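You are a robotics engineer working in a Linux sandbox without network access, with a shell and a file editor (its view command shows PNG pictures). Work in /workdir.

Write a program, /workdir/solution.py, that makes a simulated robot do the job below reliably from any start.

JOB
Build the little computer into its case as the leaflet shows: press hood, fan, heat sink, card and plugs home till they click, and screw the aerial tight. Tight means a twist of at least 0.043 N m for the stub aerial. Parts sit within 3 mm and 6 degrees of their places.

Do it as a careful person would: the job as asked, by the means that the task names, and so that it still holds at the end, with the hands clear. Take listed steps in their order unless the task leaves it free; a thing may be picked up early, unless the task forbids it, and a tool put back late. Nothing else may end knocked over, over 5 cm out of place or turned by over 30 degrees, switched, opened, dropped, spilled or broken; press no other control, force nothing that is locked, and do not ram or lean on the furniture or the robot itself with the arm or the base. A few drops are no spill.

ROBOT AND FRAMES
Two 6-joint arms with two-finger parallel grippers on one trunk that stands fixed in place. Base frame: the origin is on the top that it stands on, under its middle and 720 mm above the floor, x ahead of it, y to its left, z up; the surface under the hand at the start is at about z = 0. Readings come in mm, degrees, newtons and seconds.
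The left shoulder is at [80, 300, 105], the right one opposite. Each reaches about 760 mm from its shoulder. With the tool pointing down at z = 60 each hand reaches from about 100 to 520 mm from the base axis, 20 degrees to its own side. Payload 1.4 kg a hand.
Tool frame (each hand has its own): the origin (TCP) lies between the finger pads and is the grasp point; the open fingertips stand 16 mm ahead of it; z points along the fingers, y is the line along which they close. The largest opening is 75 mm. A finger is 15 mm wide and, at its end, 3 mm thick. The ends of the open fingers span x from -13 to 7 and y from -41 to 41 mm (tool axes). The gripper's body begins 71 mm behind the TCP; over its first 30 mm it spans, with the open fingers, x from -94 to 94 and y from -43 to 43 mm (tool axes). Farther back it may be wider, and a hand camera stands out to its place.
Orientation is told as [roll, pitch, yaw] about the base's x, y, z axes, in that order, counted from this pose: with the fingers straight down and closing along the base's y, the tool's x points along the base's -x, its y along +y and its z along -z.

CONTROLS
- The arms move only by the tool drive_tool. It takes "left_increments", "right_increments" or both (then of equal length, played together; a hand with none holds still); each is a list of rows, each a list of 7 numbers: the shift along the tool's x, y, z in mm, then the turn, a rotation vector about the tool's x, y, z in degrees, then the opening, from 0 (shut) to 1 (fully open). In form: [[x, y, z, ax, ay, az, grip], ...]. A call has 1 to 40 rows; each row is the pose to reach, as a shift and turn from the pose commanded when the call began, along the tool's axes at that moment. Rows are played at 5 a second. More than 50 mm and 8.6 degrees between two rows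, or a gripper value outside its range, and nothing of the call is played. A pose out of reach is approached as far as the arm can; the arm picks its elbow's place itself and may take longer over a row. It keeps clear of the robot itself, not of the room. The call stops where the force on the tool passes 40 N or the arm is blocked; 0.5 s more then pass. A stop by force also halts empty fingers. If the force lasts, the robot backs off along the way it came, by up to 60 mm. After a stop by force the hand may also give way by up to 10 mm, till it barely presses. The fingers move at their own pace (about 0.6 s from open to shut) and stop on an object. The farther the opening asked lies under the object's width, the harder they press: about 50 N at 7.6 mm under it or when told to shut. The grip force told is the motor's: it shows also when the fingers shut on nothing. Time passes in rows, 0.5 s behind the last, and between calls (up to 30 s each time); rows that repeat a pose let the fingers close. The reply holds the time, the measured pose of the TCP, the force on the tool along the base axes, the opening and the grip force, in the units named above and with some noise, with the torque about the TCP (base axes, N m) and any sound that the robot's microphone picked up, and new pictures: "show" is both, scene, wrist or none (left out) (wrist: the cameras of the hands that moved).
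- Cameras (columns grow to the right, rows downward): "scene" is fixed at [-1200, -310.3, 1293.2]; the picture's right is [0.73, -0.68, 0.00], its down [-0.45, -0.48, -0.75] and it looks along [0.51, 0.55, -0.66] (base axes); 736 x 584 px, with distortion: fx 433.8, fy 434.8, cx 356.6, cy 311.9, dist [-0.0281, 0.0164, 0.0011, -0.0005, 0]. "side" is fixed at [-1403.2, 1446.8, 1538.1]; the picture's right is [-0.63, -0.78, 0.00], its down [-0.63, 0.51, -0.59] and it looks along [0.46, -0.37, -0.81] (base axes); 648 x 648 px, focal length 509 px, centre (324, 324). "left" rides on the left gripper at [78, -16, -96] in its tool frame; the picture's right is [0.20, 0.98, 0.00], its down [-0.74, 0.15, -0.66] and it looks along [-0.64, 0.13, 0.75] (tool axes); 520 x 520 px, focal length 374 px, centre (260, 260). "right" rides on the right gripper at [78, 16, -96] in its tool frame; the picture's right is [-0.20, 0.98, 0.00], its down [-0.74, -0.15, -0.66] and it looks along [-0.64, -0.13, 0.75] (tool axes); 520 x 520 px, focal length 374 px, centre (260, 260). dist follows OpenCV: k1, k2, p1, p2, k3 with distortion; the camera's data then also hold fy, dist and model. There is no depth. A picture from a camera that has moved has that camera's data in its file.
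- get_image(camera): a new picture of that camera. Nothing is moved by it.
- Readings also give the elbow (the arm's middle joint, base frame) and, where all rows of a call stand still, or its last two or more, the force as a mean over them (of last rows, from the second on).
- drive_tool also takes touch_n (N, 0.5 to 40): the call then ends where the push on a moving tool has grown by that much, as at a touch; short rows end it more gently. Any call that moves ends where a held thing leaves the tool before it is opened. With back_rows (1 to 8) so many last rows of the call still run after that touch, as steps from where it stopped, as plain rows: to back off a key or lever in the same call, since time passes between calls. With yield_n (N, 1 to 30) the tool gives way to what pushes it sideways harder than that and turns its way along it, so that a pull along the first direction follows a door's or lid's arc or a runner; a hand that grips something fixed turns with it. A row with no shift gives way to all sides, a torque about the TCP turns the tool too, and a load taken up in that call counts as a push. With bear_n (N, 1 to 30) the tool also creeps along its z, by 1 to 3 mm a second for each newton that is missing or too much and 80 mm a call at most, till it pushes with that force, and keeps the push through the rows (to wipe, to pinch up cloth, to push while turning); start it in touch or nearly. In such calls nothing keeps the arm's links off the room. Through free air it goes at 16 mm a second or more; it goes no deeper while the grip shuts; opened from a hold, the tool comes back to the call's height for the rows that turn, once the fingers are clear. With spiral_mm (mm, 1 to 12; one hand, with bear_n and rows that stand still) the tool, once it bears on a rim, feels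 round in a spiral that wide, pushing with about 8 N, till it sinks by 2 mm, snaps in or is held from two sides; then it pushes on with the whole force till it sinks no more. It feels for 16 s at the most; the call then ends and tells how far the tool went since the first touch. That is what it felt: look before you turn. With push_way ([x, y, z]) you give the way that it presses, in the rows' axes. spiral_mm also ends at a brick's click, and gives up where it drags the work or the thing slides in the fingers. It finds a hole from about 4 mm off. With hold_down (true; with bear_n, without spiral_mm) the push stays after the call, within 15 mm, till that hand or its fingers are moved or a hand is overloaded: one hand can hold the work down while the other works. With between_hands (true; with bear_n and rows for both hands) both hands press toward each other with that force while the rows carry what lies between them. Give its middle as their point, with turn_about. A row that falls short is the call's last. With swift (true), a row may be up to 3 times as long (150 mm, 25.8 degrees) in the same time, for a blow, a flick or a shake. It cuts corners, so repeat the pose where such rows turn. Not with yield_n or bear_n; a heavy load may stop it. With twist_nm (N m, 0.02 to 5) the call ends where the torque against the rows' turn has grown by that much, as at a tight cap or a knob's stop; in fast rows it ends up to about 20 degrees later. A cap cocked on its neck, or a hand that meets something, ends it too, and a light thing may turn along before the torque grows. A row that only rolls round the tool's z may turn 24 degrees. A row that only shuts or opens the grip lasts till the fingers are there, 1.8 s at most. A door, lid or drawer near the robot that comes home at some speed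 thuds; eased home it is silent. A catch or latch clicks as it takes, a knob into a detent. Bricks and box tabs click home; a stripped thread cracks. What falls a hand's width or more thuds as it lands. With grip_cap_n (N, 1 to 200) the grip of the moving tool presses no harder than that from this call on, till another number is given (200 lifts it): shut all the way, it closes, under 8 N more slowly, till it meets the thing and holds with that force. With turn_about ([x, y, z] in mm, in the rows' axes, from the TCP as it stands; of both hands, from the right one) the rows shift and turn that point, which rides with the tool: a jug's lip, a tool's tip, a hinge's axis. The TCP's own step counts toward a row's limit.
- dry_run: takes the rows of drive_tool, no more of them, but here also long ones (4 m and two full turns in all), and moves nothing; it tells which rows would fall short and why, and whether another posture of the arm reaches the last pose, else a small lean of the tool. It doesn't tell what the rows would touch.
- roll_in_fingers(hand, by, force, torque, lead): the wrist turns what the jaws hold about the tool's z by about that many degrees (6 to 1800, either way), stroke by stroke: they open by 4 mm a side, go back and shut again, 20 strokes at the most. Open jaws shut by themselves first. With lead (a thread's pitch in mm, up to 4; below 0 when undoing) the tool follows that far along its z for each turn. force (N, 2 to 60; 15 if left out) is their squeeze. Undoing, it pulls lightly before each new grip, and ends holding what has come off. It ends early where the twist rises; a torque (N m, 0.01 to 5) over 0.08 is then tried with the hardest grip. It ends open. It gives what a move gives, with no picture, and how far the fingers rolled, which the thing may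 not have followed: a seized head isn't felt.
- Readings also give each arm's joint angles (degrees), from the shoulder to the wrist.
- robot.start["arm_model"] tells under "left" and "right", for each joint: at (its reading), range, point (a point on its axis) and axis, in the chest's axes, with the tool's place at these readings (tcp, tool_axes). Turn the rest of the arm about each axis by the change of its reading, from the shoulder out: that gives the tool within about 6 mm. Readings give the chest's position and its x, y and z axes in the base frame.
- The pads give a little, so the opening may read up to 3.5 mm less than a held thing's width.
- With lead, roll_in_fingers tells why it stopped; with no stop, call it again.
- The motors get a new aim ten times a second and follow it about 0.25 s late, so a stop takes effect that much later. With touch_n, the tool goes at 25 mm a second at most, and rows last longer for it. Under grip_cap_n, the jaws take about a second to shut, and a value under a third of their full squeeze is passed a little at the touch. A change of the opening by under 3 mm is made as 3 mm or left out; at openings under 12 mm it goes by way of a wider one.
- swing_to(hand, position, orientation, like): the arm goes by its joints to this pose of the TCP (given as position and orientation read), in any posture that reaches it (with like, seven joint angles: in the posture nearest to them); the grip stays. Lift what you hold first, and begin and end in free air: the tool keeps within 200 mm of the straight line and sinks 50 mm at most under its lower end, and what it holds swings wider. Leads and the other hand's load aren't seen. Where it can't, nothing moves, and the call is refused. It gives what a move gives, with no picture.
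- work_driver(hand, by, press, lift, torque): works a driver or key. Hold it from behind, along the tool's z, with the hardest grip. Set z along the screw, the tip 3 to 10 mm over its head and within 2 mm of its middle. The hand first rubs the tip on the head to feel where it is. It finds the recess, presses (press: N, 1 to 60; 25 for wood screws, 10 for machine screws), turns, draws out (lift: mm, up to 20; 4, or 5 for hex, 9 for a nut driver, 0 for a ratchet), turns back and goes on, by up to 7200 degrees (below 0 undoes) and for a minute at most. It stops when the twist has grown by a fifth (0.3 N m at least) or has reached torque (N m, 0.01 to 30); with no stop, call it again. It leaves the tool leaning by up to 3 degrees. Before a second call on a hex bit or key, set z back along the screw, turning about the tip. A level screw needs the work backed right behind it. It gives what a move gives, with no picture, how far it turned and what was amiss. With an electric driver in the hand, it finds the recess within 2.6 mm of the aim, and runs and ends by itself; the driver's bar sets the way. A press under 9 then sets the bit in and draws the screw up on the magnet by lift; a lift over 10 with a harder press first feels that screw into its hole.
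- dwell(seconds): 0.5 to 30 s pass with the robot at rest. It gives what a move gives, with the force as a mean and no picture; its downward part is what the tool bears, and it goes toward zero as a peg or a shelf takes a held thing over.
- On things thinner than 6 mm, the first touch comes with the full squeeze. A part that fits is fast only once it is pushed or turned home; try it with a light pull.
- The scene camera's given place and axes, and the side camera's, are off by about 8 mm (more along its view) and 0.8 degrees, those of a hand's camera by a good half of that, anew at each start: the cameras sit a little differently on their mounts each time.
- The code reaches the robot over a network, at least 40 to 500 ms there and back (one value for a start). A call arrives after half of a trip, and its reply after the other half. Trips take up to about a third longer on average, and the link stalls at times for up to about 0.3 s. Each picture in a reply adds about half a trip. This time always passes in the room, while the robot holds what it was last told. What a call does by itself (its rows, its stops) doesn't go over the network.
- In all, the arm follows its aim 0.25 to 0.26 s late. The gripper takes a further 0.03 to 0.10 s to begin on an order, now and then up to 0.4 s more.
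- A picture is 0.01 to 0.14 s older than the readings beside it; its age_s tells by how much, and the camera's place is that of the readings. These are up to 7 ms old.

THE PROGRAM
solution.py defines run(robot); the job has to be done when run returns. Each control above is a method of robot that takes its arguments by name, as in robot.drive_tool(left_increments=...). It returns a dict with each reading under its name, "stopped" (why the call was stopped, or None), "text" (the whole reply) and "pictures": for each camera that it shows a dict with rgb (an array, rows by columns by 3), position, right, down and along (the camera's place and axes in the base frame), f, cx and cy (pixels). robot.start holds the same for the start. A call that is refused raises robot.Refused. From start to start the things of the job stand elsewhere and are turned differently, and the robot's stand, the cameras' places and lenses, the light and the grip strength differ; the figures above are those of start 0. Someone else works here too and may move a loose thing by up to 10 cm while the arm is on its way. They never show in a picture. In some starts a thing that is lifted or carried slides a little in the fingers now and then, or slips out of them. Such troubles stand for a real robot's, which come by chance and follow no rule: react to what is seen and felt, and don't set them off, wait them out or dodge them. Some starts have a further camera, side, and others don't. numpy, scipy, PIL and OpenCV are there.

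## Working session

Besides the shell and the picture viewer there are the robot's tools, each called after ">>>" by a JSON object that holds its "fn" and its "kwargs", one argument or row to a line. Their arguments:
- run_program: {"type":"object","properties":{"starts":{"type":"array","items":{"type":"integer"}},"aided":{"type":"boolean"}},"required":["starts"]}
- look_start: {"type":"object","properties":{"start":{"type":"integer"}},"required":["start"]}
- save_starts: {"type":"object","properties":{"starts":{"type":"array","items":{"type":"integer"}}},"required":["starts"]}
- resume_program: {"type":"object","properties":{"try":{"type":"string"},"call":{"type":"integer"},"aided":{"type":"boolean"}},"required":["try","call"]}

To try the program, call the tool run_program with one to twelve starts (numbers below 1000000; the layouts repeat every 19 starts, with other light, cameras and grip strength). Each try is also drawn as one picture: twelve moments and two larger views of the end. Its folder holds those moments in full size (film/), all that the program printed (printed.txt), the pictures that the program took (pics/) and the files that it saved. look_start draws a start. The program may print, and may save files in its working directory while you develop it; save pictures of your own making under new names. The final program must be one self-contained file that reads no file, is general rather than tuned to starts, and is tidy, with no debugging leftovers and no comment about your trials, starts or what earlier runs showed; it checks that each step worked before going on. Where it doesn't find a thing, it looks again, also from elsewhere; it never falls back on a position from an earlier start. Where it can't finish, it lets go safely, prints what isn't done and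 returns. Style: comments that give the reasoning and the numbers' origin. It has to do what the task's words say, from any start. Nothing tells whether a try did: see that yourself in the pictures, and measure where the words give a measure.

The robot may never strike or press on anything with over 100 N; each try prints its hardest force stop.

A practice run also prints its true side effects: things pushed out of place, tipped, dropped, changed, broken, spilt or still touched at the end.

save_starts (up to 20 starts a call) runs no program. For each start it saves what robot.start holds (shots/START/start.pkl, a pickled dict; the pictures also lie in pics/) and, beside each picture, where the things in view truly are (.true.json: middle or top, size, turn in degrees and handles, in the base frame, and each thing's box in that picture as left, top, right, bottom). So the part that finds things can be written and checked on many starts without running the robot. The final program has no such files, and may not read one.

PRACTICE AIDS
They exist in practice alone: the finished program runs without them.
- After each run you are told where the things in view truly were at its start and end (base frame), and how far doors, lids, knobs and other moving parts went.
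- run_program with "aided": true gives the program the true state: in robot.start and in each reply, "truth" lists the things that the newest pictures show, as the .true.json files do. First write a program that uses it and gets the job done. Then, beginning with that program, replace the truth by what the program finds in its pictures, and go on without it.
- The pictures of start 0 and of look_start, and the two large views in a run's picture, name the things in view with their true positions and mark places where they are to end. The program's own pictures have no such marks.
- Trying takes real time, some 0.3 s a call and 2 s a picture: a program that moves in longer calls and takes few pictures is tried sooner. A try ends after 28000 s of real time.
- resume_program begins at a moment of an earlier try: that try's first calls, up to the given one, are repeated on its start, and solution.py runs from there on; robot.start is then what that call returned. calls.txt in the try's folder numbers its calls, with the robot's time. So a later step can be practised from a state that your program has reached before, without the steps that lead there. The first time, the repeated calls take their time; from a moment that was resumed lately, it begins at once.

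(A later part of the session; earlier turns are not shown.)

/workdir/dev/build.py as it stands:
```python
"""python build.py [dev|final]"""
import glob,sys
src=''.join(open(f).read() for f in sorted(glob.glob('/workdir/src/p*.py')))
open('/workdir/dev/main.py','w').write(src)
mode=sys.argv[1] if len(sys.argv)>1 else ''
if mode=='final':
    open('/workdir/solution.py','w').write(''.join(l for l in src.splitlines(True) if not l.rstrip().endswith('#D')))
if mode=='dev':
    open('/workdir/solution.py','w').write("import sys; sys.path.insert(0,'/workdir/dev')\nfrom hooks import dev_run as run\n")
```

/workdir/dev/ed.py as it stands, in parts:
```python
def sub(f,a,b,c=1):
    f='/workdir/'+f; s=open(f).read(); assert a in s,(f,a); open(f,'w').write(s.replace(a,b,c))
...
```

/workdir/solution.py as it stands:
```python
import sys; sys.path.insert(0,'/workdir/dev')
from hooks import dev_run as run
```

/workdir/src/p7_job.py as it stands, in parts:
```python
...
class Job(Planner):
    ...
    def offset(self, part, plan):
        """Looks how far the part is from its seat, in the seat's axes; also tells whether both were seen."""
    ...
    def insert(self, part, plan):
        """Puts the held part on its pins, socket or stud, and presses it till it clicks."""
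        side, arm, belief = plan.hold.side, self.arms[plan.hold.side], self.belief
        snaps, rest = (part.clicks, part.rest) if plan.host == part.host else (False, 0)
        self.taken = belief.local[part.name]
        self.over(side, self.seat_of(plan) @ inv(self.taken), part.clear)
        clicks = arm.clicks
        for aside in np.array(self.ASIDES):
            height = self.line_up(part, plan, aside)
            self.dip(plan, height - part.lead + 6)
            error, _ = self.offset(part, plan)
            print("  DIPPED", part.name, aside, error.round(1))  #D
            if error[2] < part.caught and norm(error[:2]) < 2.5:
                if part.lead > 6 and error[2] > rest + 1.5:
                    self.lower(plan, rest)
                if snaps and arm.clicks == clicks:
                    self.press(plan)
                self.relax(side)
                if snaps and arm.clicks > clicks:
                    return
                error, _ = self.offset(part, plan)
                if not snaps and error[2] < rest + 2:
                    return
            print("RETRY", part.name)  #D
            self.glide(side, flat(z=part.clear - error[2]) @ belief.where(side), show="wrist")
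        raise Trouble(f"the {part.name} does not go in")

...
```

```bash
cd /workdir; cat src/p4_cell.py
```

```text
# ---------------------------------------------------------------------------------------------
# The parts, in the leaflet's order.

@dataclass
class Part:
    name: str
    shape: Shape
    host: str = None      # what it goes onto ...
    seat: tuple = None    # ... and where, in the host's frame
    turns: tuple = (0,)   # the yaws in which it fits there
    clear: float = 0.0    # how far over its seat it is well clear of everything
    lead: float = 0.0     # how far over its seat it stays when it misses its pins, socket or stud
    caught: float = 0.0   # how far it must have sunk to be pressed; sink, card and stick hardly sink unpressed
    play: float = 0.7     # how well it is lined up: about half of what its chamfers catch
    holds: tuple = ()     # x, y, height of the fingertips, yaw of the closing line from y, width
    clicks: bool = True
    rest: float = 0.0     # how far over its seat it is let go
    inward: tuple = (0, 0)  # how far beside its seat it passes the rim of the hood's window


HALVES, QUARTERS, ROUND = (0, 180), (0, 90, 180, 270), tuple(range(0, 360, 30))
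PARTS = {part.name: part for part in (
    Part("base", base_shape()),
    Part("holder", holder_shape()),
    # The board lies too flat to take by its edges: its two USB sockets make a handle.
    Part("board", board_shape(), "base", (0, 0, 15.9), (0,), 22, 6.5, 3.7, 0.8,
         ((22, -9.5, 7, 0, 25.7), (22, -8.5, 6.5, 90, 16)), clicks=False),
    Part("heat sink", sink_shape(), "board", (-18, -8, 1.9), QUARTERS, 19, 4, 4, 0.55, ((0, 0, 5, 0, 22), (0, 0, 5, 90, 22))),
    Part("card", card_shape(), "board", (-14, 19, 1.9), HALVES, 21, 5.5, 5.5, 0.6, ((0, 0, 12, 0, 4.7), (0, 0, 15, 90, 33))),
    Part("hood", hood_shape(), "base", (0, 0, 10), (0,), 24, 8, 5.5, 0.9, ((0, 0, 24, 0, 58.7),)),
    Part("fan", fan_shape(), "hood", (-18, -8, 37.8), QUARTERS, 21, 5.3, 3.7, 0.55, ((0, 0, 4, 0, 34), (0, 0, 4, 90, 34))),
    Part("aerial", aerial_shape(), "board", (26, 18, 8.7), ROUND, 28, 7, 4.2, 0.6,
         tuple((0, 0, 41, yaw, 10.8) for yaw in ROUND[:6]), clicks=False, rest=3, inward=(0, -2.5)),
    Part("receiver", plug_shape(49.3), "board", (22.05, 0, 2.9), HALVES, 28, 11, 8, 0.6, ((0, 0, 35, 90, 18), (0, 0, 35, 0, 8.5)), inward=(1.5, 0)),
    Part("stick", plug_shape(57.3), "board", (22.05, -17, 2.9), HALVES, 28, 11, 10.7, 0.6, ((0, 0, 43, 90, 18), (0, 0, 43, 0, 8.5)), inward=(1.5, 0)),
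)}
IN_HOLDER = {"aerial": (30.2, 20, 11.8), "receiver": (28, -20, 12), "stick": (-28, -20, 12)}
OTHER = {"left": "right", "right": "left"}
TIPS = np.array([-1.5, 0, 16])  # the middle of the fingers' ends, in the tool's frame
PADS = np.array([-1.5, 0, 10])  # the middle of the patch that holds a part
# The robot itself: a mast that leans back from a round foot, and the two arms' stands.
TRUNK = (Shape().turned((0, 0), [(0, 104), (60, 104)]).turned((0, 0), [(60, 80), (100, 80)])
         .hull([level(circle(46), (-2, 0), 100), level(circle(46), (-90, 0), 600)])
         .turned((60, 300), [(0, 70), (100, 70)]).turned((60, -300), [(0, 70), (100, 70)]).done(6))


# ---------------------------------------------------------------------------------------------
# The robot at its table: seeing, and getting about.

class Cell:
    GOOD = 0.45            # the least score of a true fit; false ones of small shapes reach 0.4
    FAIR = 0.33            # enough for a held part, which stands against the fingers and needs no search
    OVERHEAD = 80          # the things about that are not modelled are lower than this
    PARKED = np.array([-15, -10, 104, 80, 90, 0])  # high up and drawn in
    # Maps of the table have cells of 5 mm, with these middles.
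    MAP = np.stack(np.meshgrid(np.arange(-200, 801, 5.0), np.arange(-900, 901, 5.0), indexing="ij"), -1)
    # How a part may move in the fingers, in the tool's axes: as they shut, and as it is pressed.
    CLOSING = (0.4, 1.5, 0.3, 1, 0.7, 1.5)
    PRESSED = (0.25, 0.2, 0.5, 0.4, 1, 0.3)

    def __init__(self, robot):
        self.robot = robot
        self.arms = {side: Arm(robot, side) for side in ("left", "right")}
        self.belief = Belief(self.arms)
        self.held = {side: None for side in self.arms}
        self.seated = []
        self.stirred = set()  # held parts that may have moved in the fingers since they were measured
        self.clutter = np.full(self.MAP.shape[:2], -np.inf)  # how high unknown things may stand

    def known(self):
        return [name for name in PARTS if name in self.belief.parent]

    def picture(self, side):
        """The picture that came with the arm's last move, or else a new one."""
        arm = self.arms[side]
        if side not in arm.reply["pictures"]:
            arm.reply["pictures"] = self.robot.get_image(camera=side)["pictures"]
        self.belief.moved(side)
        return Picture(arm.reply["pictures"][side])

    def hiders(self, side, but):
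        """What may hide a shape from this camera, each grown by the doubt about its place."""
        to_eye = inv(self.belief.where(side + " eye"))
        things = [(PARTS[name].shape, to_eye @ self.belief.where(name), 0.3) for name in self.known() if name != but]
        opening = self.arms[side].opening + (3 if self.held[side] == but else 0)  # the pads sink into a held part
        return things + [(hand_shape(round(opening)), to_eye @ self.belief.where(side), 0.8)]

    def see_fingers(self, side, picture):
        """The open fingers show how the camera sits on its hand."""
        at, slopes = self.belief.relative(side + " eye", side)
        fit = picture.search(hand_shape(self.arms[side].opening), at, slopes @ self.belief.cov @ slopes.T, [])
        if fit.score > 0.5:
            self.belief.learn(side + " eye", side, fit, np.diag(np.square((0.3, 0.3, 0.3, 0.5, 0.5, 0.5))))
        return fit.score > 0.5

    def in_fingers(self, name, spread):
        to_part = adjoint(inv(self.belief.local[name]) @ pose(PADS))
        return to_part @ np.diag(np.square(spread)) @ to_part.T

    def play_of(self, name):
        """How the part may have got away from where it is believed to be, as a covariance."""
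        parent, at = self.belief.parent[name], self.belief.where(name)
        if parent in self.arms:
            # It slides down, and turns about the closing line as far as its weight has a lever.
            tool = self.belief.where(parent)
            lever = np.cross(carry(at, PARTS[name].shape.middle) - carry(tool, PADS), tool[:3, 1])[2]
            down = np.r_[at[2, :3], 0, 0, 0]
            return self.in_fingers(name, (0.4, 0.3, 0.4, 0.7, 0.7 + 0.25 * abs(lever), 0.7)) + 16 * np.outer(down, down)
        return np.diag(np.square((6, 6, 0.1, 0.05, 0.05, 4) if parent == "table" else (1, 1, 2, 1.5, 1.5, 2)))

    def floor_of(self, name, at):
        """A fit's least error. Rounded edges and highlights shift an outline by some 0.2 mm, which
        on a small part looks like a large change of distance or tilt."""
        shape = PARTS[name].shape
        ray = (inv(at)[:3, 3] - shape.middle) * 0.25 / shape.radius
        floor = np.diag(np.square([0.1] * 3 + [np.degrees(0.15 / shape.radius)] * 3))
        floor[:3, :3] += np.outer(ray, ray)
        floor[5, 5] += 1e4 * (PARTS[name].turns == ROUND)  # nothing shows a round part's yaw
        to_origin = adjoint(pose(shape.middle))
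        return to_origin @ floor @ to_origin.T * (3 if self.belief.parent[name] in self.arms else 1)

    def see(self, side, picture, name):
        """Measures a part. Tells whether it is there, or None if too little of its place is in view."""
        belief, shape, eye = self.belief, PARTS[name].shape, side + " eye"
        at, slopes = belief.relative(eye, name)
        cov, others = slopes @ belief.cov @ slopes.T, self.hiders(side, name)
        held, shown = self.held[side] == name, picture.shown(shape, at, others)
        share = shown / max(picture.shown(shape, at, others[-1:] if held else []), 1)
        self.last = name, NO_FIT, others, at  #D
        if shown < 80:
            return None
        fit = picture.search(shape, at, cov + np.diag([0.04] * 6), others, keep=2)
        # Partly hidden, a small part can be taken for one that is further off and tilted.
        measurable = share > 0.85 or not held
        if fit.score < 0.75 and measurable and name not in self.seated:
            swings = [pose(PADS) @ pose(turn=(0, a, 0)) @ pose(-PADS) for a in range(-56, 57, 7)] if held and fit.score < self.FAIR else []
            moves, play = [np.eye(4)] + [inv(belief.local[name]) @ swing @ belief.local[name] for swing in swings], self.play_of(name)
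            if swings:
                play = play + self.in_fingers(name, (2, 0, 0, 0, 3, 0))
            wide, move = max(((picture.search(shape, at @ move, cov + play, others), move) for move in moves), key=lambda f: f[0].score)
            before, after = (picture.project(carry(m, shape.sparse)) for m in (at, wide.at))
            if wide.score > max(fit.score + 0.07, self.GOOD) and wide.pixels > 0.6 * fit.pixels and norm(after - before).mean() > 1.5:
                belief.local[name] = belief.local[name] @ move
                belief.loosen(name, play)
                self.stirred.add(name)
                fit = wide
                print("   WIDE", name, round(share, 2))  #D
        self.last = name, fit, others, at  #D
        if fit.score < (self.FAIR if held else self.GOOD):
            return False if share > 0.3 else None
        # A held part shows the same side in every picture: a second look would only repeat the errors.
        if not held or name in self.stirred and measurable:
            belief.learn(eye, name, fit, self.floor_of(name, at))
            self.stirred.discard(name)
        return True

    def look(self, side, *names):
        """Measures the parts in a new picture; returns what see tells of each."""
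        picture = self.picture(side)
        return [self.see(side, picture, name) for name in names]

    def obstacles(self, but=()):
        loads = self.held.values()
        return [(PARTS[name].shape, self.belief.where(name)) for name in self.known()
                if name not in but and name not in loads] + [(TRUNK, np.eye(4))]

    def cells(self, points):
        index = np.round((points[..., :2] - self.MAP[0, 0]) / 5).astype(int)
        return tuple(np.moveaxis(np.clip(index, 0, np.subtract(self.MAP.shape[:2], 1)), -1, 0))

    def intrusion(self, points):
        """How deep the points may reach into unknown things."""
        return (self.clutter[self.cells(points)] - points[:, 2]).max()

    def is_free(self, side, way, floor, wary):
        """Whether the hand and its load keep over the floor, and 12 mm clear of all, at these joint angles."""
        moving = [(hand_shape(round(self.arms[side].opening)), np.eye(4))]
        if self.held[side]:
            moving.append((PARTS[self.held[side]].shape, self.belief.local[self.held[side]]))
        things = self.obstacles() + [(hand_shape(75), self.belief.where(OTHER[side]))]
        for joints in way:
            tool = self.belief.tool_at(side, joints)
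            for shape, local in moving:
                at = tool @ local
                points = carry(at, shape.sparse)
                if points[:, 2].min() < floor or wary and self.intrusion(points) > -10:
                    return False
                if any(gap(shape, at, other, other_at, 12) < (12 if wary else 3) for other, other_at in things):
                    return False
        return True

    def climb(self, side, joints, height, slant=False):
        """Joint angles up from these, until the tool is at this height. Far out, the wrist's
        range ends, and the tool leans."""
        way, tool = [joints], self.belief.tool_at(side, joints)
        rise = height - tool[2, 3]
        for up in np.linspace(0, rise, int(np.ceil(rise / 25)) + 1)[1:] if rise > 1 else ():
            joints = self.belief.joints_for(side, raised(tool, up, slant), joints, margin=4)
            if joints is None:
                break
            way.append(joints)
        return way

    def leg(self, side, joints, height):
        """The climb at either end of a route. A hand leans to get into a tight or far place,
        and best leaves it along its fingers, where nothing is in the way of that."""
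        if self.belief.tool_at(side, joints)[2, 2] > -0.99:
            way = self.climb(side, joints, height, slant=True)
            if self.is_free(side, way[1:], 0, True):
                return way
        return self.climb(side, joints, height)

    def route(self, side, end):
        """A way to these joint angles: up, across at the least height that is free, and down.
        It is given as the stops between which all joints move evenly."""
        arm, refusals = self.arms[side], 0
        far = norm(arm.tool[:2, 3] - arm.forward(end)[:2, 3]) > 40
        floor = self.OVERHEAD if far else 10
        for wary, height in itertools.product((True, False), range(100 if far else 40, 280, 20)):
            up, down = self.leg(side, arm.joints, height), self.leg(side, end, height)[::-1]
            if not self.is_free(side, [up[-1], down[0]], floor, wary):
                continue
            middle = (up[-1] + down[0]) / 2
            # Straight, drawn in, further out, or by the arm's own side.
            for bend in ([], [middle + (0, -15, 8, 0, 0, 0)], [middle + (0, 12, -16, 0, 0, 0)], [np.r_[self.PARKED[:5], middle[5]]]):
                across = [up[-1]] + bend + [down[0]]
                if min(map(arm.slack, bend), default=1) > 0 and self.is_free(side, arm.through(across, 25), floor, wary):
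                    # The arm runs 0.25 s behind and would cut the corners: it waits a row at each.
                    stops = up[1:] + up[1:][-1:] + across[1:] + down[:-1][:1] + down[1:]
                    if arm.passes([arm.forward(joints) for joints in arm.through([arm.aimed()] + stops)]):
                        return stops
                    refusals += 1
            if refusals > 7:
                break
        raise Trouble(f"no free way for the {side} arm")

    def play(self, side, stops, last=(), **options):
        """Moves through the stops, then plays the rows last."""
        arm = self.arms[side]
        if not arm.follow(arm.through([arm.aimed()] + stops) + list(last), **options):
            raise Trouble(f"the {side} arm was stopped: {arm.reply['stopped'] or 'out of reach'}")

    def reach(self, side, goal, lean=2.0, margin=1):
        """Joint angles for a pose. To keep them so far from their limits, the tool may lean so much about its foot."""
        joints, aim = self.belief.joints_for(side, goal), goal
        if joints is None or self.arms[side].slack(joints) < margin - 0.5:
            joints = self.arms[side].guess(goal) if joints is None else joints
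            for _ in range(2):
                joints = self.belief.joints_for(side, aim, joints, margin)
                if joints is None:
                    break
                aim = pose(carry(goal, self.foot(side)) - carry(self.belief.tool_at(side, joints), self.foot(side))) @ aim
        if joints is None or norm(diff(goal, self.belief.tool_at(side, joints))[3:]) > lean:
            raise Trouble(f"the {side} arm cannot reach {goal[:3, 3].round()}")
        return joints

    def above(self, side, goal, rise, slant):
        """Joint angles from which the hand sees the goal, and can come down to it."""
        return self.climb(side, self.reach(side, goal), max(goal[2, 3] + rise + 15, 100), slant)[-1]

    def travel(self, side, joints, **options):
        self.play(side, self.route(side, joints), [joints] * 2, **options)

    def park(self, side):
        if np.abs(self.arms[side].joints - self.PARKED).max() > 5:
            self.travel(side, self.PARKED)

    def foot(self, side):
        """The point of the tool that comes down first: under the held part, or the fingertips."""
        return self.belief.local[self.held[side]][:3, 3] if self.held[side] else TIPS

    def land(self, side, joints, slant=False, **options):
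        """A short, exact move; or a plain one, where the robot itself leaves no room for the run-up."""
        arm = self.arms[side]
        rows = arm.landing(joints, self.foot(side))
        if not arm.passes([arm.forward(q) for q in rows]):
            return self.glide(side, self.belief.tool_at(side, joints), **options)
        rise = self.belief.where(side)[2, 3] - self.belief.tool_at(side, rows[0])[2, 3]
        stops = self.climb(side, joints, self.belief.tool_at(side, joints)[2, 3] + rise, slant)[:0:-1] if rise > 15 else []
        self.play(side, stops + rows[:1], rows[1:], exact=True, **options)

    def rows_through(self, side, poses):
        arm = self.arms[side]
        way = [arm.joints]
        for goal in poses:
            joints = self.belief.joints_for(side, goal, way[-1], margin=2)
            way.append(way[-1] if joints is None else joints)
        return list(arm.leading(np.array(way)))

    def line_to(self, side, goal, stride):
        start = self.belief.where(side)
        shift = diff(start, goal)
        count = int(np.ceil(max(norm(shift[:3]) / stride, norm(shift[3:]) / 4, 1)))
        return self.rows_through(side, [start @ step(shift * (i + 1) / count) for i in range(count)])

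    def glide(self, side, goal, stride=8, **options):
        """A straight move at close quarters."""
        rows = self.line_to(side, goal, stride)
        self.play(side, rows[:1], rows[1:] + rows[-1:] * 2, **options)

    def bear(self, side, rows, **options):
        """Plays rows in touch with something, where the joints' lag tells nothing of the aim."""
        arm = self.arms[side]
        return arm.drive([arm.forward(joints) for joints in arm.through([arm.aimed()] + rows)], **options)
```

```bash
cd /workdir; cat src/p5_find.py src/p6_plan.py
```

```text
# ---------------------------------------------------------------------------------------------
# Finding things. Colours are given as Picture.tint gives them: a mean, and how widely it varies.

TABLE = (0, 0, 0), (0.06, 0.08, 0.7)
GREY = (-0.12, 0.29, -0.3), (0.07, 0.1, 0.45)
DARK = (-0.12, 0.27, -0.6), (0.12, 0.15, 0.6)
YELLOW = (-0.05, -0.4, 0.3), (0.1, 0.25, 0.5)
PURPLE = (0.06, 0.48, -0.3), (0.12, 0.13, 0.5)
TEAL = (-0.78, 0.27, 0), (0.25, 0.11, 0.7)
COPPER = (0.38, -0.1, -0.1), (0.18, 0.15, 0.6)
ORANGE = (0.55, -0.37, -0.1), (0.17, 0.23, 0.6)
GREEN = (-0.62, -0.08, -0.3), (0.28, 0.22, 0.7)
RED = (0.97, 0.08, -0.3), (0.23, 0.23, 0.7)
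WOOD = (0.15, -0.06, 0), (0.07, 0.09, 0.5)


def dots(xs, ys):
    return np.array(list(itertools.product(xs, ys)), float)


def rim(width, depth):
    return np.delete(dots((-width / 2, 0, width / 2), (-depth / 2, 0, depth / 2)), 4, 0)


# How each thing looks from above: a colour, a height, and where at that height it shows.
PATTERNS = {
    "base": ((GREY, 10, rim(134, 84)), (YELLOW, 10, dots((-26.3, 26.3), [-38.5])), (TABLE, 0, rim(175, 125))),
    "holder": ((RED, 66, dots((-33, -23), [-20])), (WOOD, 12, rim(92, 62)), (TABLE, 0, rim(135, 105))),
    "board": ((PURPLE, 2, rim(74, 46)), (TABLE, 0, rim(108, 76))),
    "heat sink": ((COPPER, 16, dots((-6, 0, 6), (-6, 0, 6))), (TABLE, 6, circle(56, 8))),
    "card": ((GREEN, 23, dots((-12, -4, 4, 12), [0])), (DARK, 10, dots((-8, 8), [0])),
             (TABLE, 12, dots((-28, 28), [0])), (TABLE, 12, dots((-10, 10), (-20, 20)))),
    "hood": ((TEAL, 38, np.r_[dots((-50, 3, 50), (-22, 0, 22)), dots((-35, -18), [18])]), (TABLE, 25, rim(150, 100))),
    "fan": ((ORANGE, 13, circle(9, 4)), (DARK, 15, rim(27, 27)), (TABLE, 6, circle(70, 8))),
}


class Finder(Cell):
    GRID = 2.5    # of the search for a pattern
    FOUND = 0.3   # the least merit of a sighting; other things and the leaflet's drawings stay under it
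    # Postures that look down from about 380 mm. The hand hides a third of each picture, so they
    # overlap well; a second round looks from elsewhere. A wall may stand beside the table, so they
    # keep within 150 mm of the shoulder's side, and the outer ones serve only work that lies out there.
    ROUNDS = ([(45, -20, 105, 75, 50, 90), (22, -20, 105, 75, 50, 100), (0, -20, 105, 82, 50, 90), (-15, -20, 105, 82, 70, 90),
               (-15, -30, 112, 82, 70, 110), (60, -20, 105, 82, 130, -110), (30, -30, 112, 82, 110, -110)],
              [(30, -20, 105, 75, 50, 110), (0, -20, 105, 75, 50, 110), (-15, -20, 105, 75, 70, 110),
               (75, -20, 105, 82, 130, -90), (45, -20, 105, 82, 130, -90), (15, -20, 105, 82, 115, -90)])
    OUTER = [(turn, -20, 105, 75, 55, 90) for turn in (-45, -75, -105)]

    def __init__(self, robot):
        super().__init__(robot)
        self.merits = dict.fromkeys(PATTERNS, 0.0)  # of each thing's best sighting; 0 while it is to be found

    def hosts(self, name):
        """What the part stands on, from the table up."""
        parent = self.belief.parent[name]
        return self.hosts(parent) + [parent] if parent in PARTS else []

    def root(self, name):
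        return (self.hosts(name) + [name])[0]

    def lose(self, name):
        self.merits[self.root(name)] = 0.0
        return Missing(f"the {self.root(name)} is not where it was")

    def match_pattern(self, side, picture, name):
        """How well a thing's pattern fits somewhere on the table (0 to 1), and where."""
        eye = self.belief.where(side + " eye")
        centre = eye[:2, 3] - eye[:2, 2] * eye[2, 3] / eye[2, 2]
        steps, pad = self.GRID * np.arange(-170, 171), 46
        places = centre + np.stack(np.meshgrid(steps, steps, indexing="ij"), -1)
        size, layers, best = len(steps) - 2 * pad, [], (0.0, None)
        for colour, height, points in PATTERNS[name]:
            seen = carry(inv(eye), np.dstack([places, np.full(places.shape[:2], height)]))
            layers.append((picture.sample(picture.likeness(colour), picture.project(seen)) * picture.inside(seen), points))
        for yaw in range(0, 360 // len(PARTS[name].turns), 10):
            total = 1
            for layer, points in layers:
                shifts = np.round(points @ flat(yaw=yaw)[:2, :2].T / self.GRID).astype(int) + pad
                total = total * sum(layer[i:i + size, j:j + size] for i, j in shifts) / len(points)
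            i, j = np.unravel_index(total.argmax(), total.shape)
            if total[i, j] > best[0]:
                best = total[i, j], flat(*places[i + pad, j + pad], 0, yaw)
        return best[0] ** (1 / len(layers)), best[1]

    def sight(self, side, picture, name):
        """Looks for a thing anywhere in the picture, by colour first and then by its edges."""
        belief, shape, eye = self.belief, PARTS[name].shape, side + " eye"
        likeness, guess = self.match_pattern(side, picture, name)
        if likeness < 0.45:
            return
        # The guess lies on the right ray whatever the camera's error: only distance and tilt are in doubt.
        table, slopes = belief.relative(eye, "table")
        slopes, at = adjoint(inv(guess)) @ slopes, table @ guess
        doubt, ray = np.diag(slopes @ belief.cov @ slopes.T), np.r_[unit(inv(at)[:3, 3]), 0, 0, 0]
        cov = np.diag([16, 16, 0.1, doubt[3], doubt[4], (300 / shape.radius) ** 2]) + 1.5 * doubt[2] * np.outer(ray, ray)
        others = self.hiders(side, name)[-1:] + [(PARTS[rider].shape, at @ belief.relative(name, rider)[0], 3)
                                                for rider in self.known() if name in self.hosts(rider)]
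        turns = HALVES if name in ("hood", "board") else (0,)  # their patterns hardly tell their ends apart
        fit = max((picture.search(shape, at @ flat(yaw=turn), cov, others) for turn in turns), key=lambda fit: fit.score)
        merit, same = likeness * fit.score, False
        print(f"   sight {name} {likeness:.2f} {fit.score:.2f}", (belief.where(eye) @ fit.at)[:3, 3].round())  #D
        if merit < self.FOUND:
            return
        if self.merits[name]:
            seen = min((fit.at @ flat(yaw=turn) for turn in PARTS[name].turns), key=lambda m: abs(diff(table @ belief.where(name), m)[5]))
            apart = diff(table @ belief.where(name), seen)
            same = norm(apart[:2]) < 12 + 3.5 * np.sqrt(doubt[0] + doubt[1]) and abs(apart[5]) < 20
        if same:
            fit = picture.fit(shape, seen, seen, cov, others, (1, 0.8))
        elif merit > self.merits[name]:
            self.stand_on_table(name, inv(table) @ fit.at, 60)
        else:
            return
        belief.learn(eye, name, fit, 2 * self.floor_of(name, fit.at))
        self.merits[name] = max(self.merits[name], merit)

    def stand_on_table(self, name, at, doubt):
        yaw = np.degrees(np.arctan2(at[1, 0], at[0, 0]))
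        self.belief.put(name, "table", flat(*at[:2, 3], 0, yaw), (doubt, doubt, 0.3, 0.15, 0.15, doubt / 2))
        for plug, place in IN_HOLDER.items():
            if name == "holder" and plug not in self.belief.parent:
                self.belief.put(plug, "holder", flat(*place), (0.5, 0.5, 0.3, 0.7, 0.7, 1.5))

    def wanted(self):
        """The things that stand on the table by themselves, or are thought to."""
        return [name for name in PATTERNS if self.belief.parent.get(name, "table") == "table"]

    def sweep(self, side, postures):
        """Looks for the things from each posture; returns what map_clutter needs of each view."""
        views = []
        self.park(OTHER[side])
        for joints in np.array(postures, float):
            self.travel(side, joints, grip=0, show="wrist")
            picture = self.picture(side)
            self.robot.note("survey", side=side)  #D
            views.append((side, self.arms[side].joints, Lens(self.arms[side].reply["pictures"][side]), picture.bare()))
            for name in self.wanted():
                self.sight(side, picture, name)
        return views

    def survey(self):
        """Sweeps both hand cameras over the table, to find the things and the room between them."""
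        views = []
        self.merits = {name: min(merit, self.FOUND) for name, merit in self.merits.items()}
        for postures in self.ROUNDS:
            views += self.sweep("left", postures) + self.sweep("right", postures)
            aside = self.belief.where("base")[1, 3] if self.merits["base"] else 0
            if abs(aside) > 200:
                views += self.sweep("left" if aside > 0 else "right", self.OUTER)
            if all(self.merits[name] for name in self.wanted()):
                break
        self.map_clutter(views)

    def map_clutter(self, views):
        """Wherever no view shows bare table and no known thing stands, something else does. It is
        taken to rise from its rim as steeply as the leaflets on their stands."""
        floor = np.dstack([self.MAP, np.zeros(self.MAP.shape[:2])])
        votes = np.zeros(self.MAP.shape[:2])
        for side, joints, lens, mask in views:
            mount, on_hand = self.belief.local[side + " eye"], carry(inv(self.belief.tool_at(side, joints)), floor)
            seen = carry(inv(mount), on_hand)
            in_view = lens.inside(seen)
            in_view[in_view] = ~hand_shape(0).hides(mount[:3, 3], on_hand[in_view], 4)
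            # Each thing hides some table behind it, so a view of bare table counts for more.
            votes += in_view * (3.0 * lens.sample(mask, lens.project(seen), cv2.INTER_NEAREST) - 1)
        bare = np.uint8(votes > 0)
        for name in self.known():
            outline = cv2.convexHull(np.int32(np.transpose(self.cells(carry(self.belief.where(name), PARTS[name].shape.sparse))[::-1])))
            cv2.fillConvexPoly(bare, outline, 1)
            cv2.polylines(bare, [outline], True, 1, 5)
        covered = cv2.morphologyEx(1 - bare, cv2.MORPH_OPEN, np.ones((2, 2)))
        # The leaflets stand well ahead and face the robot: all along their sides they rise with x from their foot.
        rows = np.arange(len(covered))[:, None]
        foot = np.maximum.accumulate(np.where(cv2.morphologyEx(covered, cv2.MORPH_OPEN, np.ones((25, 25))), 0, rows))
        depth = 5 * np.maximum(cv2.distanceTransform(covered, cv2.DIST_L2, 3), (rows - foot) * (self.MAP[foot, 0, 0] > 250))
        self.clutter = np.where(covered, np.minimum(20 + 1.3 * depth, 200), -np.inf)


# ---------------------------------------------------------------------------------------------
# Choosing a hand and a hold.

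@dataclass(eq=False)
class Hold:
    side: str
    grasp: np.ndarray  # the tool in the part's frame
    width: float
    lean: float = 0.0  # from upright, about the line along which the fingers close


@dataclass
class Plan:
    merit: float
    hold: Hold
    host: str         # what the part is put on ...
    seat: np.ndarray  # ... and where


class Planner(Finder):
    EASY = 12.0   # the slack that leaves nothing to wish for, where a part has to be lined up
    SPARE = 14    # how much wider than a part the fingers open to take it
    HOVER = 4.5   # how far over its pins, socket or stud a part is lined up
    LEANING = 0.2  # the ease that a degree of lean costs, in taking and again in pressing
    # A closer look may change the joints' angles by up to this much; the arm should have room for most of it.
    SWAY = np.array([(a, 0, 0, 0, b, 0) for a in (1.3, -1.3) for b in (2.5, -2.5)]
                    + [(0, 1.3, 2, 2.5, 0, 0), (0, -1.3, 2, 2.5, 0, 0), (0, 1.3, -2, -2.5, 0, 0)])

    def __init__(self, robot):
        super().__init__(robot)
        self.hold = None  # the last one that was taken
        self.failed = []  # the holds that went wrong with the present part

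    def holds(self, part):
        # Beyond 35 degrees of lean the gripper's body or its camera would come down on the table.
        for side, (x, y, z, yaw, width), flip, lean in itertools.product(self.arms, part.holds, HALVES, (0, 10, -10, 20, -20, 28, -28, 35, -35)):
            # A leaning finger's end dips by half its width times the sine.
            tips = flat(x, y, z + 6.3 * abs(np.sin(np.radians(lean))), yaw + flip)
            yield Hold(side, tips @ DOWN @ pose(turn=(0, lean, 0)) @ pose(-TIPS), width, abs(lean))

    def blame(self, hold):
        """What speaks against a hold because it, or one like it, has gone wrong."""
        return sum(np.interp(norm(diff(old.grasp, hold.grasp)[3:]), (0, 40), (7, 0)) for old in self.failed if old.side == hold.side)

    def ease(self, part, hold, at, rise, spare, enough=6.0):
        """How well the hand stands with the part at this pose, and rise over it: 0 at best, and minus
        infinity where it cannot. It wants enough slack in each joint (degrees) and half as much room (mm)."""
        arm, tool, least = self.arms[hold.side], at @ hold.grasp, enough
        for up in (rise, 0):
            joints = self.belief.joints_for(hold.side, raised(tool, up))
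            least = min(least, arm.slack(joints) - 1)
            if least <= 0:
                return -np.inf
        least = min(least, (158 - joints[2]) / 3)  # a tightly folded arm is near its own stand
        hands = [hand_shape(min(round(hold.width + more), 75)) for more in (0, spare)]
        least = min(least, 2 * min(gap(hand, tool, *other, 8) for other in self.obstacles([part.name]) for hand in hands) - 1)
        # The map takes shadows for things too, so it only speaks against a pose, and rules none out.
        return least - enough - 0.4 * max(self.intrusion(carry(tool, hands[1].sparse)) + 8, 0) if least > 0 else -np.inf

    def hidden(self, part, hold, at):
        """The share of the held part that other things hide from the hand's camera at this pose."""
        eye, points = (at @ hold.grasp @ self.belief.local[hold.side + " eye"])[:3, 3], carry(at, part.shape.sparse)
        return np.any([other.hides(carry(inv(m), eye), carry(inv(m), points)) for other, m in self.obstacles([part.name])], 0).mean()

    def is_loose(self, part):
        return self.belief.parent[part.name] == "table"

    def clearing(self, part, hold):
        """How far the hand must rise from a hold for its fingers to be 8 mm over the part's top."""
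        return part.shape.high[2] + 8 - carry(hold.grasp, TIPS)[2]

    def gets_there(self, hold, at, rise, slant, sway):
        """Asks the arm whether it can come to work on a part at this pose, and from rise over it.
        Only the arm knows how near it comes to its own stand, the mast and the other arm."""
        side, arm, goal = hold.side, self.arms[hold.side], at @ hold.grasp

        def passes(stops, way=()):
            return arm.passes([arm.forward(q) for q in arm.through([arm.aimed()] + stops, 150, 25) + list(way)])

        try:
            top, hover = self.above(side, goal, rise, slant), self.reach(side, raised(goal, rise, slant), 25, 5)
            way = np.vstack([hover, hover + sway * self.SWAY, self.reach(side, goal) + sway * self.SWAY])
            way = np.clip(way, arm.limits[0] + 1, arm.limits[1] - 1)
            # A route takes long to find, so first the straight way is tried, if it is open.
            return (passes([top], way) or not passes([top])) and passes(self.route(side, top), way)
        except Trouble:
            return False

    def takes(self, part):
        """The holds by which the part can be taken as it stands, with their merits, the best first."""
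        if part.name in self.held.values():
            return [(0.0, Hold(self.hold.side, inv(self.belief.local[part.name]), self.hold.width))]
        at = self.belief.where(part.name)
        takes = [(self.ease(part, hold, at, 20, self.SPARE) - self.LEANING * hold.lean - self.blame(hold), hold) for hold in self.holds(part)]
        return sorted((take for take in takes if take[0] > -np.inf), key=lambda take: -take[0])

    def seatings(self, part, takes):
        """The plans that put the part in its place by one of these holds, the best first."""
        plans = []
        for (merit, hold), turn in itertools.product(takes, part.turns):
            seat = flat(*part.seat, turn)
            ease = self.ease(part, hold, self.belief.where(part.host) @ seat, part.clear, 6, self.EASY)
            if ease > -np.inf:
                hidden = self.hidden(part, hold, self.belief.where(part.host) @ flat(z=part.clear) @ seat)
                plans.append(Plan(merit + ease - self.LEANING * hold.lean - 20 * hidden, hold, part.host, seat))
        return sorted(plans, key=lambda plan: -plan.merit)

    def free_spots(self, part):
        """Poses on the table with 15 mm of bare table round the part, the nearest first."""
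        here, things = self.belief.where(part.name), self.obstacles([part.name])
        # Only between the other things is there sure to be table; a wall has its colour too.
        ys = [self.belief.where(name)[1, 3] for name in self.known()]
        spots = dots(range(120, 461, 30), np.arange(min(ys) - 30, max(ys) + 31, 30))
        spots = spots[norm(np.abs(spots) - (60, 300)) > 170]
        size = part.shape.high - part.shape.low + 30
        floor = level(dots(*(np.linspace(-s / 2, s / 2, int(s / 8) + 2) for s in size[:2])), (0, 0), 0)
        for spot, yaw in itertools.product(spots[np.argsort(norm(spots - here[:2, 3]))], range(0, 360 // len(part.turns), 30)):
            at = flat(*spot, 0, yaw)
            if self.intrusion(carry(at, floor)) < 0 and all(gap(part.shape, at, *other, 20) >= 20 for other in things):
                yield at

    def relays(self, part, firsts, seconds):
        """Plans that set the part down where it can be taken anew for its place, each with that
        second hold. They come as the spots do, the easy ones at once and the others at the end."""
        others = []
        for at in self.free_spots(part) if firsts and seconds else ():
            puts = [(self.ease(part, hold, at, 25, 7), merit, hold) for merit, hold in firsts]
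            for (put, merit, hold), second in itertools.product([put for put in puts if put[0] > -5], seconds):
                take = self.ease(part, second.hold, at, 20, self.SPARE)
                total = merit + put + take + second.merit
                if total > firsts[0][0] + seconds[0].merit - 1:
                    yield Plan(total, hold, "table", at), second.hold
                elif take > -5:
                    others.append((Plan(total, hold, "table", at), second.hold))
        yield from sorted(others, key=lambda other: -other[0].merit)

    def best_plan(self, part, sway):
        """A wrist rolls only 118 degrees each way, so a part that fits one way round may have
        to be set down and taken again; that is also worth it for much more ease."""
        @functools.cache
        def can_take(hold):
            return self.held[hold.side] or self.gets_there(hold, self.belief.where(part.name), self.clearing(part, hold), self.is_loose(part), sway)

        def can_put(plan):
            return self.gets_there(plan.hold, self.belief.where(plan.host) @ plan.seat, part.clear, False, sway)

        takes = self.takes(part)
        direct = next((plan for plan in self.seatings(part, takes) if can_take(plan.hold) and can_put(plan)), None)
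        if part.name in IN_HOLDER or direct and direct.merit > -10:
            return direct
        firsts = list(itertools.islice((take for take in takes if can_take(take[1])), 3))
        seconds = self.seatings(part, [(-self.LEANING * hold.lean, hold) for hold in self.holds(part)]) if firsts else []
        for relay, second in itertools.islice(self.relays(part, firsts, list(itertools.islice(filter(can_put, seconds), 4))), 40):
            if direct and relay.merit < direct.merit + 4:
                break
            if can_put(relay) and self.gets_there(second, relay.seat, self.clearing(part, second), True, sway):
                return relay
        return direct

    def choose(self, part):
        for side in self.arms:
            self.park(side)
        best = None
        for sway, cost in ((0.7, 0), (0.35, 3), (0.1, 7)):
            plan = self.best_plan(part, sway)
            if plan and (not best or plan.merit - cost > best.merit):
                best = Plan(plan.merit - cost, plan.hold, plan.host, plan.seat)
                print("SWAY", sway)  #D
            if best and best.merit > -12 - cost:
                break
        if best:
            return best
        raise Missing(f"no hand can bring the {part.name} to its place")
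```

```bash
cd /workdir/dev; cat ed.py; cat hooks.py; cat > _e.py <<'EOF'
from ed import *
sub('src/p7_job.py','''                error, _ = self.offset(part, plan)
                if not snaps and error[2] < rest + 2:
                    return
''','''                # A click may go unheard. Short of it a part stands 3 mm high or more, so one that is seen down is home.
                error, seen = self.offset(part, plan)
                if error[2] < rest + 2 and (seen or not snaps):
                    return
''')
EOF
python _e.py && python build.py final && wc -l ../solution.py
```

```text
def sub(f,a,b,c=1):
    f='/workdir/'+f; s=open(f).read(); assert a in s,(f,a); open(f,'w').write(s.replace(a,b,c))
def cut(f,a,b,new):
    """replace from a up to (not including) b; b None = end"""
    f='/workdir/'+f; s=open(f).read(); i=s.index(a); j=len(s) if b is None else s.index(b,i+1); open(f,'w').write(s[:i]+new+s[j:])
"""Development hooks: logs, overlays, truth-based finding."""
import sys,os,time,pickle; sys.path.insert(0,'/workdir/dev')
import main
from viz import *
from rec import Rec
REAL=sys.stdout
def quiet(): sys.stdout=open('verbose.txt','w',buffering=1)
def say(*a,**k): print(*a); print(*a,file=REAL,flush=True,**k)
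TRUE={'base':'case base','holder':'plug holder','board':'computer board','heat sink':'heat sink','card':'servo card','hood':'case hood','fan':'cooling fan','aerial':'stub aerial','receiver':'trackball receiver','stick':'memory stick'}
def extra(r): return [l for l in r['text'].split('\n') if not l.startswith(('left_','right_','chest','time','head','stops so far')) and 'joints allow' not in l and 'mean force' not in l]
def truth_of(r,name):
    for t in r.get('truth') or []:
        if t['name']==TRUE[name]: return t
class Log(Rec):
    def __getattr__(s,n):
        fn=Rec.__getattr__(s,n)
        def call(**kw):
            r=fn(**kw); s.last=r if 'time_s' in r else s.__dict__.get('last',r); s.dry=r['text'] if n=='dry_run' else s.__dict__.get('dry'); e=extra(r) if 'text' in r else []
            if (e and n not in('get_image','dry_run')) or r.get('stopped'): print(f'   [{s.n} {n} t={r.get("time_s")}]',r.get('stopped'),e,flush=True)
            return r
        return call
def install(job):
    os.makedirs('ov',exist_ok=True)
    cls=type(job); see0=cls.see; look0=cls.look
    def see(self,side,picture,name,*a,**k):
        t=time.process_time(); before=self.belief.local[name]
        ok=see0(self,side,picture,name,*a,**k); _,fit,others,at=self.last
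        print(f'   see {self.robot.n} {name} {fit.score:.2f} px {fit.pixels:.0f} innov',diff(at,fit.at) if fit.score else None,'own',diff(before,self.belief.local[name]),f'{time.process_time()-t:.2f}s',{True:'',False:'FAIL',None:'HIDDEN'}[ok],flush=True)
        self._items.append((PARTS[name].shape,fit.at if fit.score else at,others)); self._txt+=f'\n{name} {fit.score:.2f}'; self._pic=picture
        self.robot.note('fit',name=name,side=side,at=fit.at,score=fit.score,info=fit.info,joints=self.arms[side].joints,world=self.belief.where(name))
        return ok
    def look(self,side,*names,**k):
        self._items=[]; self._txt=f'{self.robot.n}'
        out=look0(self,side,*names,**k)
        if self._items: cv2.imwrite(f'ov/{self.robot.n:03d}.jpg',draw(self._pic,self._items,size=760,text=self._txt,pad=25),[1,92])
        return out
    cls.see=see; cls.look=look; job._items=[]; job._txt=''
def save(job,tag):
    rob=job.robot; job.robot=None
    rep={}
    for h,a in job.arms.items(): a.robot=None; rep[h]=a.reply; a.reply=None
    st={k:v for k,v in job.__dict__.items() if k not in('last','_items','_pic')}
    pickle.dump(st,open(f'state_{rob.n:03d}_{tag}.pkl','wb'))
    job.robot=rob
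    for h,a in job.arms.items(): a.robot=rob; a.reply=rep[h]
    print('STATE',rob.n,tag,'t',rob.last.get('time_s'),'cpu',round(time.process_time(),1),flush=True)
def restore(robot,path):
    job=Job.__new__(Job); job.__dict__.update(pickle.load(open(path,'rb'))); job.robot=robot
    robot.n=int(os.path.basename(path).split('_')[1])
    for a in job.arms.values():
        a.robot=robot; a.reply=dict(robot.start); a.reply['pictures']={}
    robot.last=robot.start
    return job
class Stop(Exception): pass
STOP_AT=()
def mark(self,job,tag):
    save(job,tag)
    if tag in STOP_AT: raise Stop
Log.mark=mark
def summary():
    L=open('verbose.txt').read().split('\n')
    n=lambda k: sum(l.lstrip().startswith(k) for l in L)
    out=[l[:150] for l in L if l.startswith(('Trouble','Giving','While','Not done','Done'))]
    print('plans',*[l.split()[-5][0]+l.split()[-1]+('T' if 'table' in l else '') for l in L if l.startswith('PLAN')],'| retry',*[l[6:10] for l in L if l.startswith('RETRY')],'| wide',*[l.split()[1][:4] for l in L if l.lstrip().startswith('WIDE')],'|',*out,file=REAL)
def dev_run(robot):
    quiet(); robot=Log(robot)
    job0=main.Job.__init__
    def init(self,r): job0(self,r); install(self)
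    main.Job.__init__=init
    try: main.run(robot)
    except Stop: print('Giving up: stopped for development')
    finally:
        print('END',robot.n,robot.last.get('time_s'),time.process_time(),flush=True); summary()
1892 ../solution.py
```

>>> {"fn": "run_program", "kwargs": {
  "starts": [224,225]
}}

```text
start 224: the program ran to its end; ended at 749 s after 490 calls; force stops 0; side effects: none; picture: runs/029_start224/film.png
truly, at the start (base frame, mm): case base middle [338.0, -267.0, 12.0], turned -100.0 degrees; computer board middle [94.0, -101.0, 9.0], turned -136.0 degrees; heat sink middle [345.0, -384.0, 9.0], turned 60.0 degrees; servo card middle [341.0, -448.0, 13.0], turned 144.0 degrees; case hood middle [349.0, -32.0, 22.0], turned -69.0 degrees; cooling fan middle [210.0, -206.0, 8.0], turned -173.0 degrees; stub aerial middle [279.0, -473.0, 58.0], turned -91.0 degrees; trackball receiver middle [239.0, -470.0, 37.0], turned -91.0 degrees; memory stick middle [241.0, -414.0, 41.0], turned -91.0 degrees; resin ball middle [427.0, 335.0, 33.0], turned -90.0 degrees; trackball ball middle [149.0, -539.0, 25.0], turned 2.0 degrees; small dish middle [149.0, -539.0, 11.0], turned -100.0 degrees; ball rest middle [427.0, 335.0, 6.0], turned -90.0 degrees; key cap middle [347.0, 270.0, 8.0], turned -90.0 degrees; key cap middle [347.0, 335.0, 8.0], turned -90.0 degrees; key switch middle [287.0, 285.0, 11.0], turned -90.0 degrees
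truly, at the end (base frame, mm): case base middle [338.0, -267.0, 12.0], turned -100.0 degrees; computer board middle [339.0, -267.0, 25.0], turned -100.0 degrees; heat sink middle [334.0, -247.0, 27.0], turned 170.0 degrees; servo card middle [360.0, -256.0, 31.0], turned -100.0 degrees; case hood middle [338.0, -267.0, 32.0], turned -99.0 degrees; cooling fan middle [333.0, -248.0, 56.0], turned 170.0 degrees; stub aerial middle [352.0, -295.0, 71.0], turned -100.0 degrees; trackball receiver middle [335.0, -288.0, 45.0], turned -100.0 degrees; memory stick middle [318.0, -285.0, 49.0], turned 81.0 degrees; key switch middle [287.0, 340.0, 11.0], turned -90.0 degrees; key switch middle [287.0, 285.0, 11.0], turned -90.0 degrees; switch board middle [222.0, 295.0, 7.0], turned -90.0 degrees; plug holder middle [261.0, -442.0, 11.0], turned -91.0 degrees; key cap middle [347.0, 335.0, 8.0], turned -90.0 degrees; key cap middle [347.0, 270.0, 8.0], turned -90.0 degrees; trackball base middle [311.0, 480.0, 36.0], turned -90.0 degrees
Done: all parts are in, and the aerial is tight.

start 225: the program ran to its end; ended at 898 s after 691 calls; force stops 0; side effects: none; picture: runs/029_start225/film.png
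truly, at the start (base frame, mm): case base middle [309.0, 2.0, 12.0], turned -72.0 degrees; computer board middle [190.0, 149.0, 9.0], turned 154.0 degrees; heat sink middle [429.0, 179.0, 9.0], turned -139.0 degrees; servo card middle [304.0, -116.0, 13.0], turned 37.0 degrees; case hood middle [396.0, 311.0, 22.0], turned -173.0 degrees; cooling fan middle [388.0, -255.0, 8.0], turned 163.0 degrees; memory stick middle [227.0, -141.0, 41.0], turned -90.0 degrees; wrist rest middle [307.0, 430.0, 12.0], turned 0.0 degrees; small dish middle [232.0, 345.0, 11.0], turned -90.0 degrees; plug holder middle [247.0, -170.0, 11.0], turned -90.0 degrees; small dish middle [177.0, -280.0, 11.0], turned -93.0 degrees; key cap middle [347.0, 520.0, 8.0], turned -90.0 degrees; leaflet middle [575.0, -88.0, 118.0], turned -86.0 degrees; key switch middle [287.0, 535.0, 11.0], turned -90.0 degrees; resin ball middle [427.0, 585.0, 33.0], turned -90.0 degrees; ball rest middle [427.0, 585.0, 6.0], turned -90.0 degrees
truly, at the end (base frame, mm): case base middle [309.0, 3.0, 12.0], turned -72.0 degrees; computer board middle [309.0, 3.0, 25.0], turned -71.0 degrees; case hood middle [309.0, 3.0, 32.0], turned -72.0 degrees; cooling fan middle [296.0, 17.0, 56.0], turned -72.0 degrees; stub aerial middle [335.0, -16.0, 71.0], turned -161.0 degrees; trackball receiver middle [316.0, -18.0, 45.0], turned -73.0 degrees; memory stick middle [300.0, -23.0, 49.0], turned -72.0 degrees; small dish middle [232.0, 345.0, 11.0], turned -90.0 degrees; trackball ball middle [177.0, -280.0, 25.0], turned 9.0 degrees; wrist rest middle [307.0, 430.0, 12.0], turned 0.0 degrees; small dish middle [177.0, -280.0, 11.0], turned -93.0 degrees; plug holder middle [247.0, -171.0, 11.0], turned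 -90.0 degrees; key switch middle [287.0, 535.0, 11.0], turned -90.0 degrees; key cap middle [347.0, 520.0, 8.0], turned -90.0 degrees; switch board middle [222.0, 545.0, 7.0], turned -90.0 degrees; key switch middle [287.0, 590.0, 11.0], turned -90.0 degrees
Done: all parts are in, and the aerial is tight.
```

```bash
cd /workdir; python dev/build.py dev; ls runs | tail -20; for s in 220 221; do echo == $s; grep -v '^   see\|^   sight' runs/028_start$s/verbose.txt | awk '/PLAN receiver/,0' | grep 'PLAN\|DIPPED\|RETRY\|Trouble\|press\|heard\|lifted\|WIDE' | cut -c1-170 | head -70; done
```

```text
027_start206
027_start207
027_start208
027_start209
027_start210
027_start211
028_start212
028_start213
028_start214
028_start215
028_start216
028_start217
028_start218
028_start219
028_start220
028_start221
028_start222
028_start223
029_start224
029_start225
== 220
PLAN receiver left 18 35 board -16.6
  lifted 17.1 [ 0.23 -0.37 -2.05  0.52 -0.45  0.62] [-0.13  0.35  1.11 -0.66  0.06 -0.11]
  DIPPED receiver [0. 0.] [ 0.5  0.5 11.6  0.9  0.2  0.1]
RETRY receiver
  DIPPED receiver [0. 0.] [-0.1  0.1 11.6  0.4  0.1  0.1]
RETRY receiver
  DIPPED receiver [1. 0.] [-0.1  0.2 11.7  0.6  0.2  0.3]
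RETRY receiver
  DIPPED receiver [-1.  0.] [0.  2.9 6.7 0.4 0.4 0.2]
RETRY receiver
  DIPPED receiver [0.  0.9] [-0.3  1.4 11.8  0.6  0.1  0.2]
RETRY receiver
  DIPPED receiver [ 0.  -0.9] [ 1.2  1.6 11.6  0.6 -0.2  0.3]
RETRY receiver
   WIDE receiver 1.0
  DIPPED receiver [1.9 0. ] [-0.2  0.1 11.6  0.6  0.3  0.2]
RETRY receiver
  DIPPED receiver [-1.9  0. ] [0.  2.3 5.6 0.  0.5 0.2]
   [581 drive_tool t=652.4] None ['heard: snap']
  press 20 [-0.3, -0.5, 20.7] [ 0.1  0.3  1.   0.  -0.9 -0.1]
PLAN stick left 18 20 board -8.1
  lifted 17.1 [ 0.17 -0.53 -1.25  0.13 -0.58  0.08] [-0.08 -0.08  1.22 -0.44 -0.04 -0.15]
  DIPPED stick [0. 0.] [-0.   2.   9.8  0.5  0.3  0.4]
   [630 drive_tool t=698.5] None ['heard: snap']
  press 20 [0.1, -0.1, 19.6] [ 0.   1.1  0.8 -0.2 -0.4 -0.1]
== 221
PLAN receiver right 18 0 board -12.9
  lifted 17.0 [ 0.51  1.81  0.65  0.36 -0.98 -0.99] [-0.28 -0.33  0.14 -0.02 -0.01 -0.08]
  DIPPED receiver [0. 0.] [-0.  -0.5  2.6 -0.8 -0.2 -0.1]
   [775 drive_tool t=697.9] None ['heard: snap']
  press 20 [-1.0, -1.0, 22.5] [-0.   0.3  0.4 -0.5  0.2 -0. ]
PLAN stick right 8.5 0 board -8.7
Trouble with the stick: the fingers do not get round the stick.
PLAN stick right 18 0 board -8.6
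   WIDE stick 0.92
   WIDE stick 0.93
  lifted 17.0 [-0.07  0.1   0.23  0.09 -0.11  0.06] [ 0.03 -0.24  0.37 -0.34 -0.09  0.  ]
   WIDE base 0.19
  DIPPED stick [0. 0.] [-0.4  0.6 12.7  0.7  0.  -0.1]
RETRY stick
  DIPPED stick [0. 0.] [ 0.1  0.7 13.3  0.2 -0.2 -0.1]
RETRY stick
  DIPPED stick [1. 0.] [ 0.  -0.  13.2  0.3 -0.6  0.1]
RETRY stick
  DIPPED stick [-1.  0.] [ 0.6  1.2 13.1 -0.2 -0.1 -0.1]
RETRY stick
  DIPPED stick [0.  0.9] [-1.1  0.6 12.7  0.6 -0.2  0. ]
RETRY stick
  DIPPED stick [ 0.  -0.9] [ 1.6  1.9 17.8  0.7 -0.4 -0.1]
RETRY stick
  DIPPED stick [1.9 0. ] [ 0.1 -1.7  9.3 -0.1 -0.1  0. ]
   [959 drive_tool t=860.9] None ['heard: snap']
  press 20 [-0.5, 0.3, 19.8] [ 0.1  0.7  0.6 -0.7 -0.1  0.1]
```

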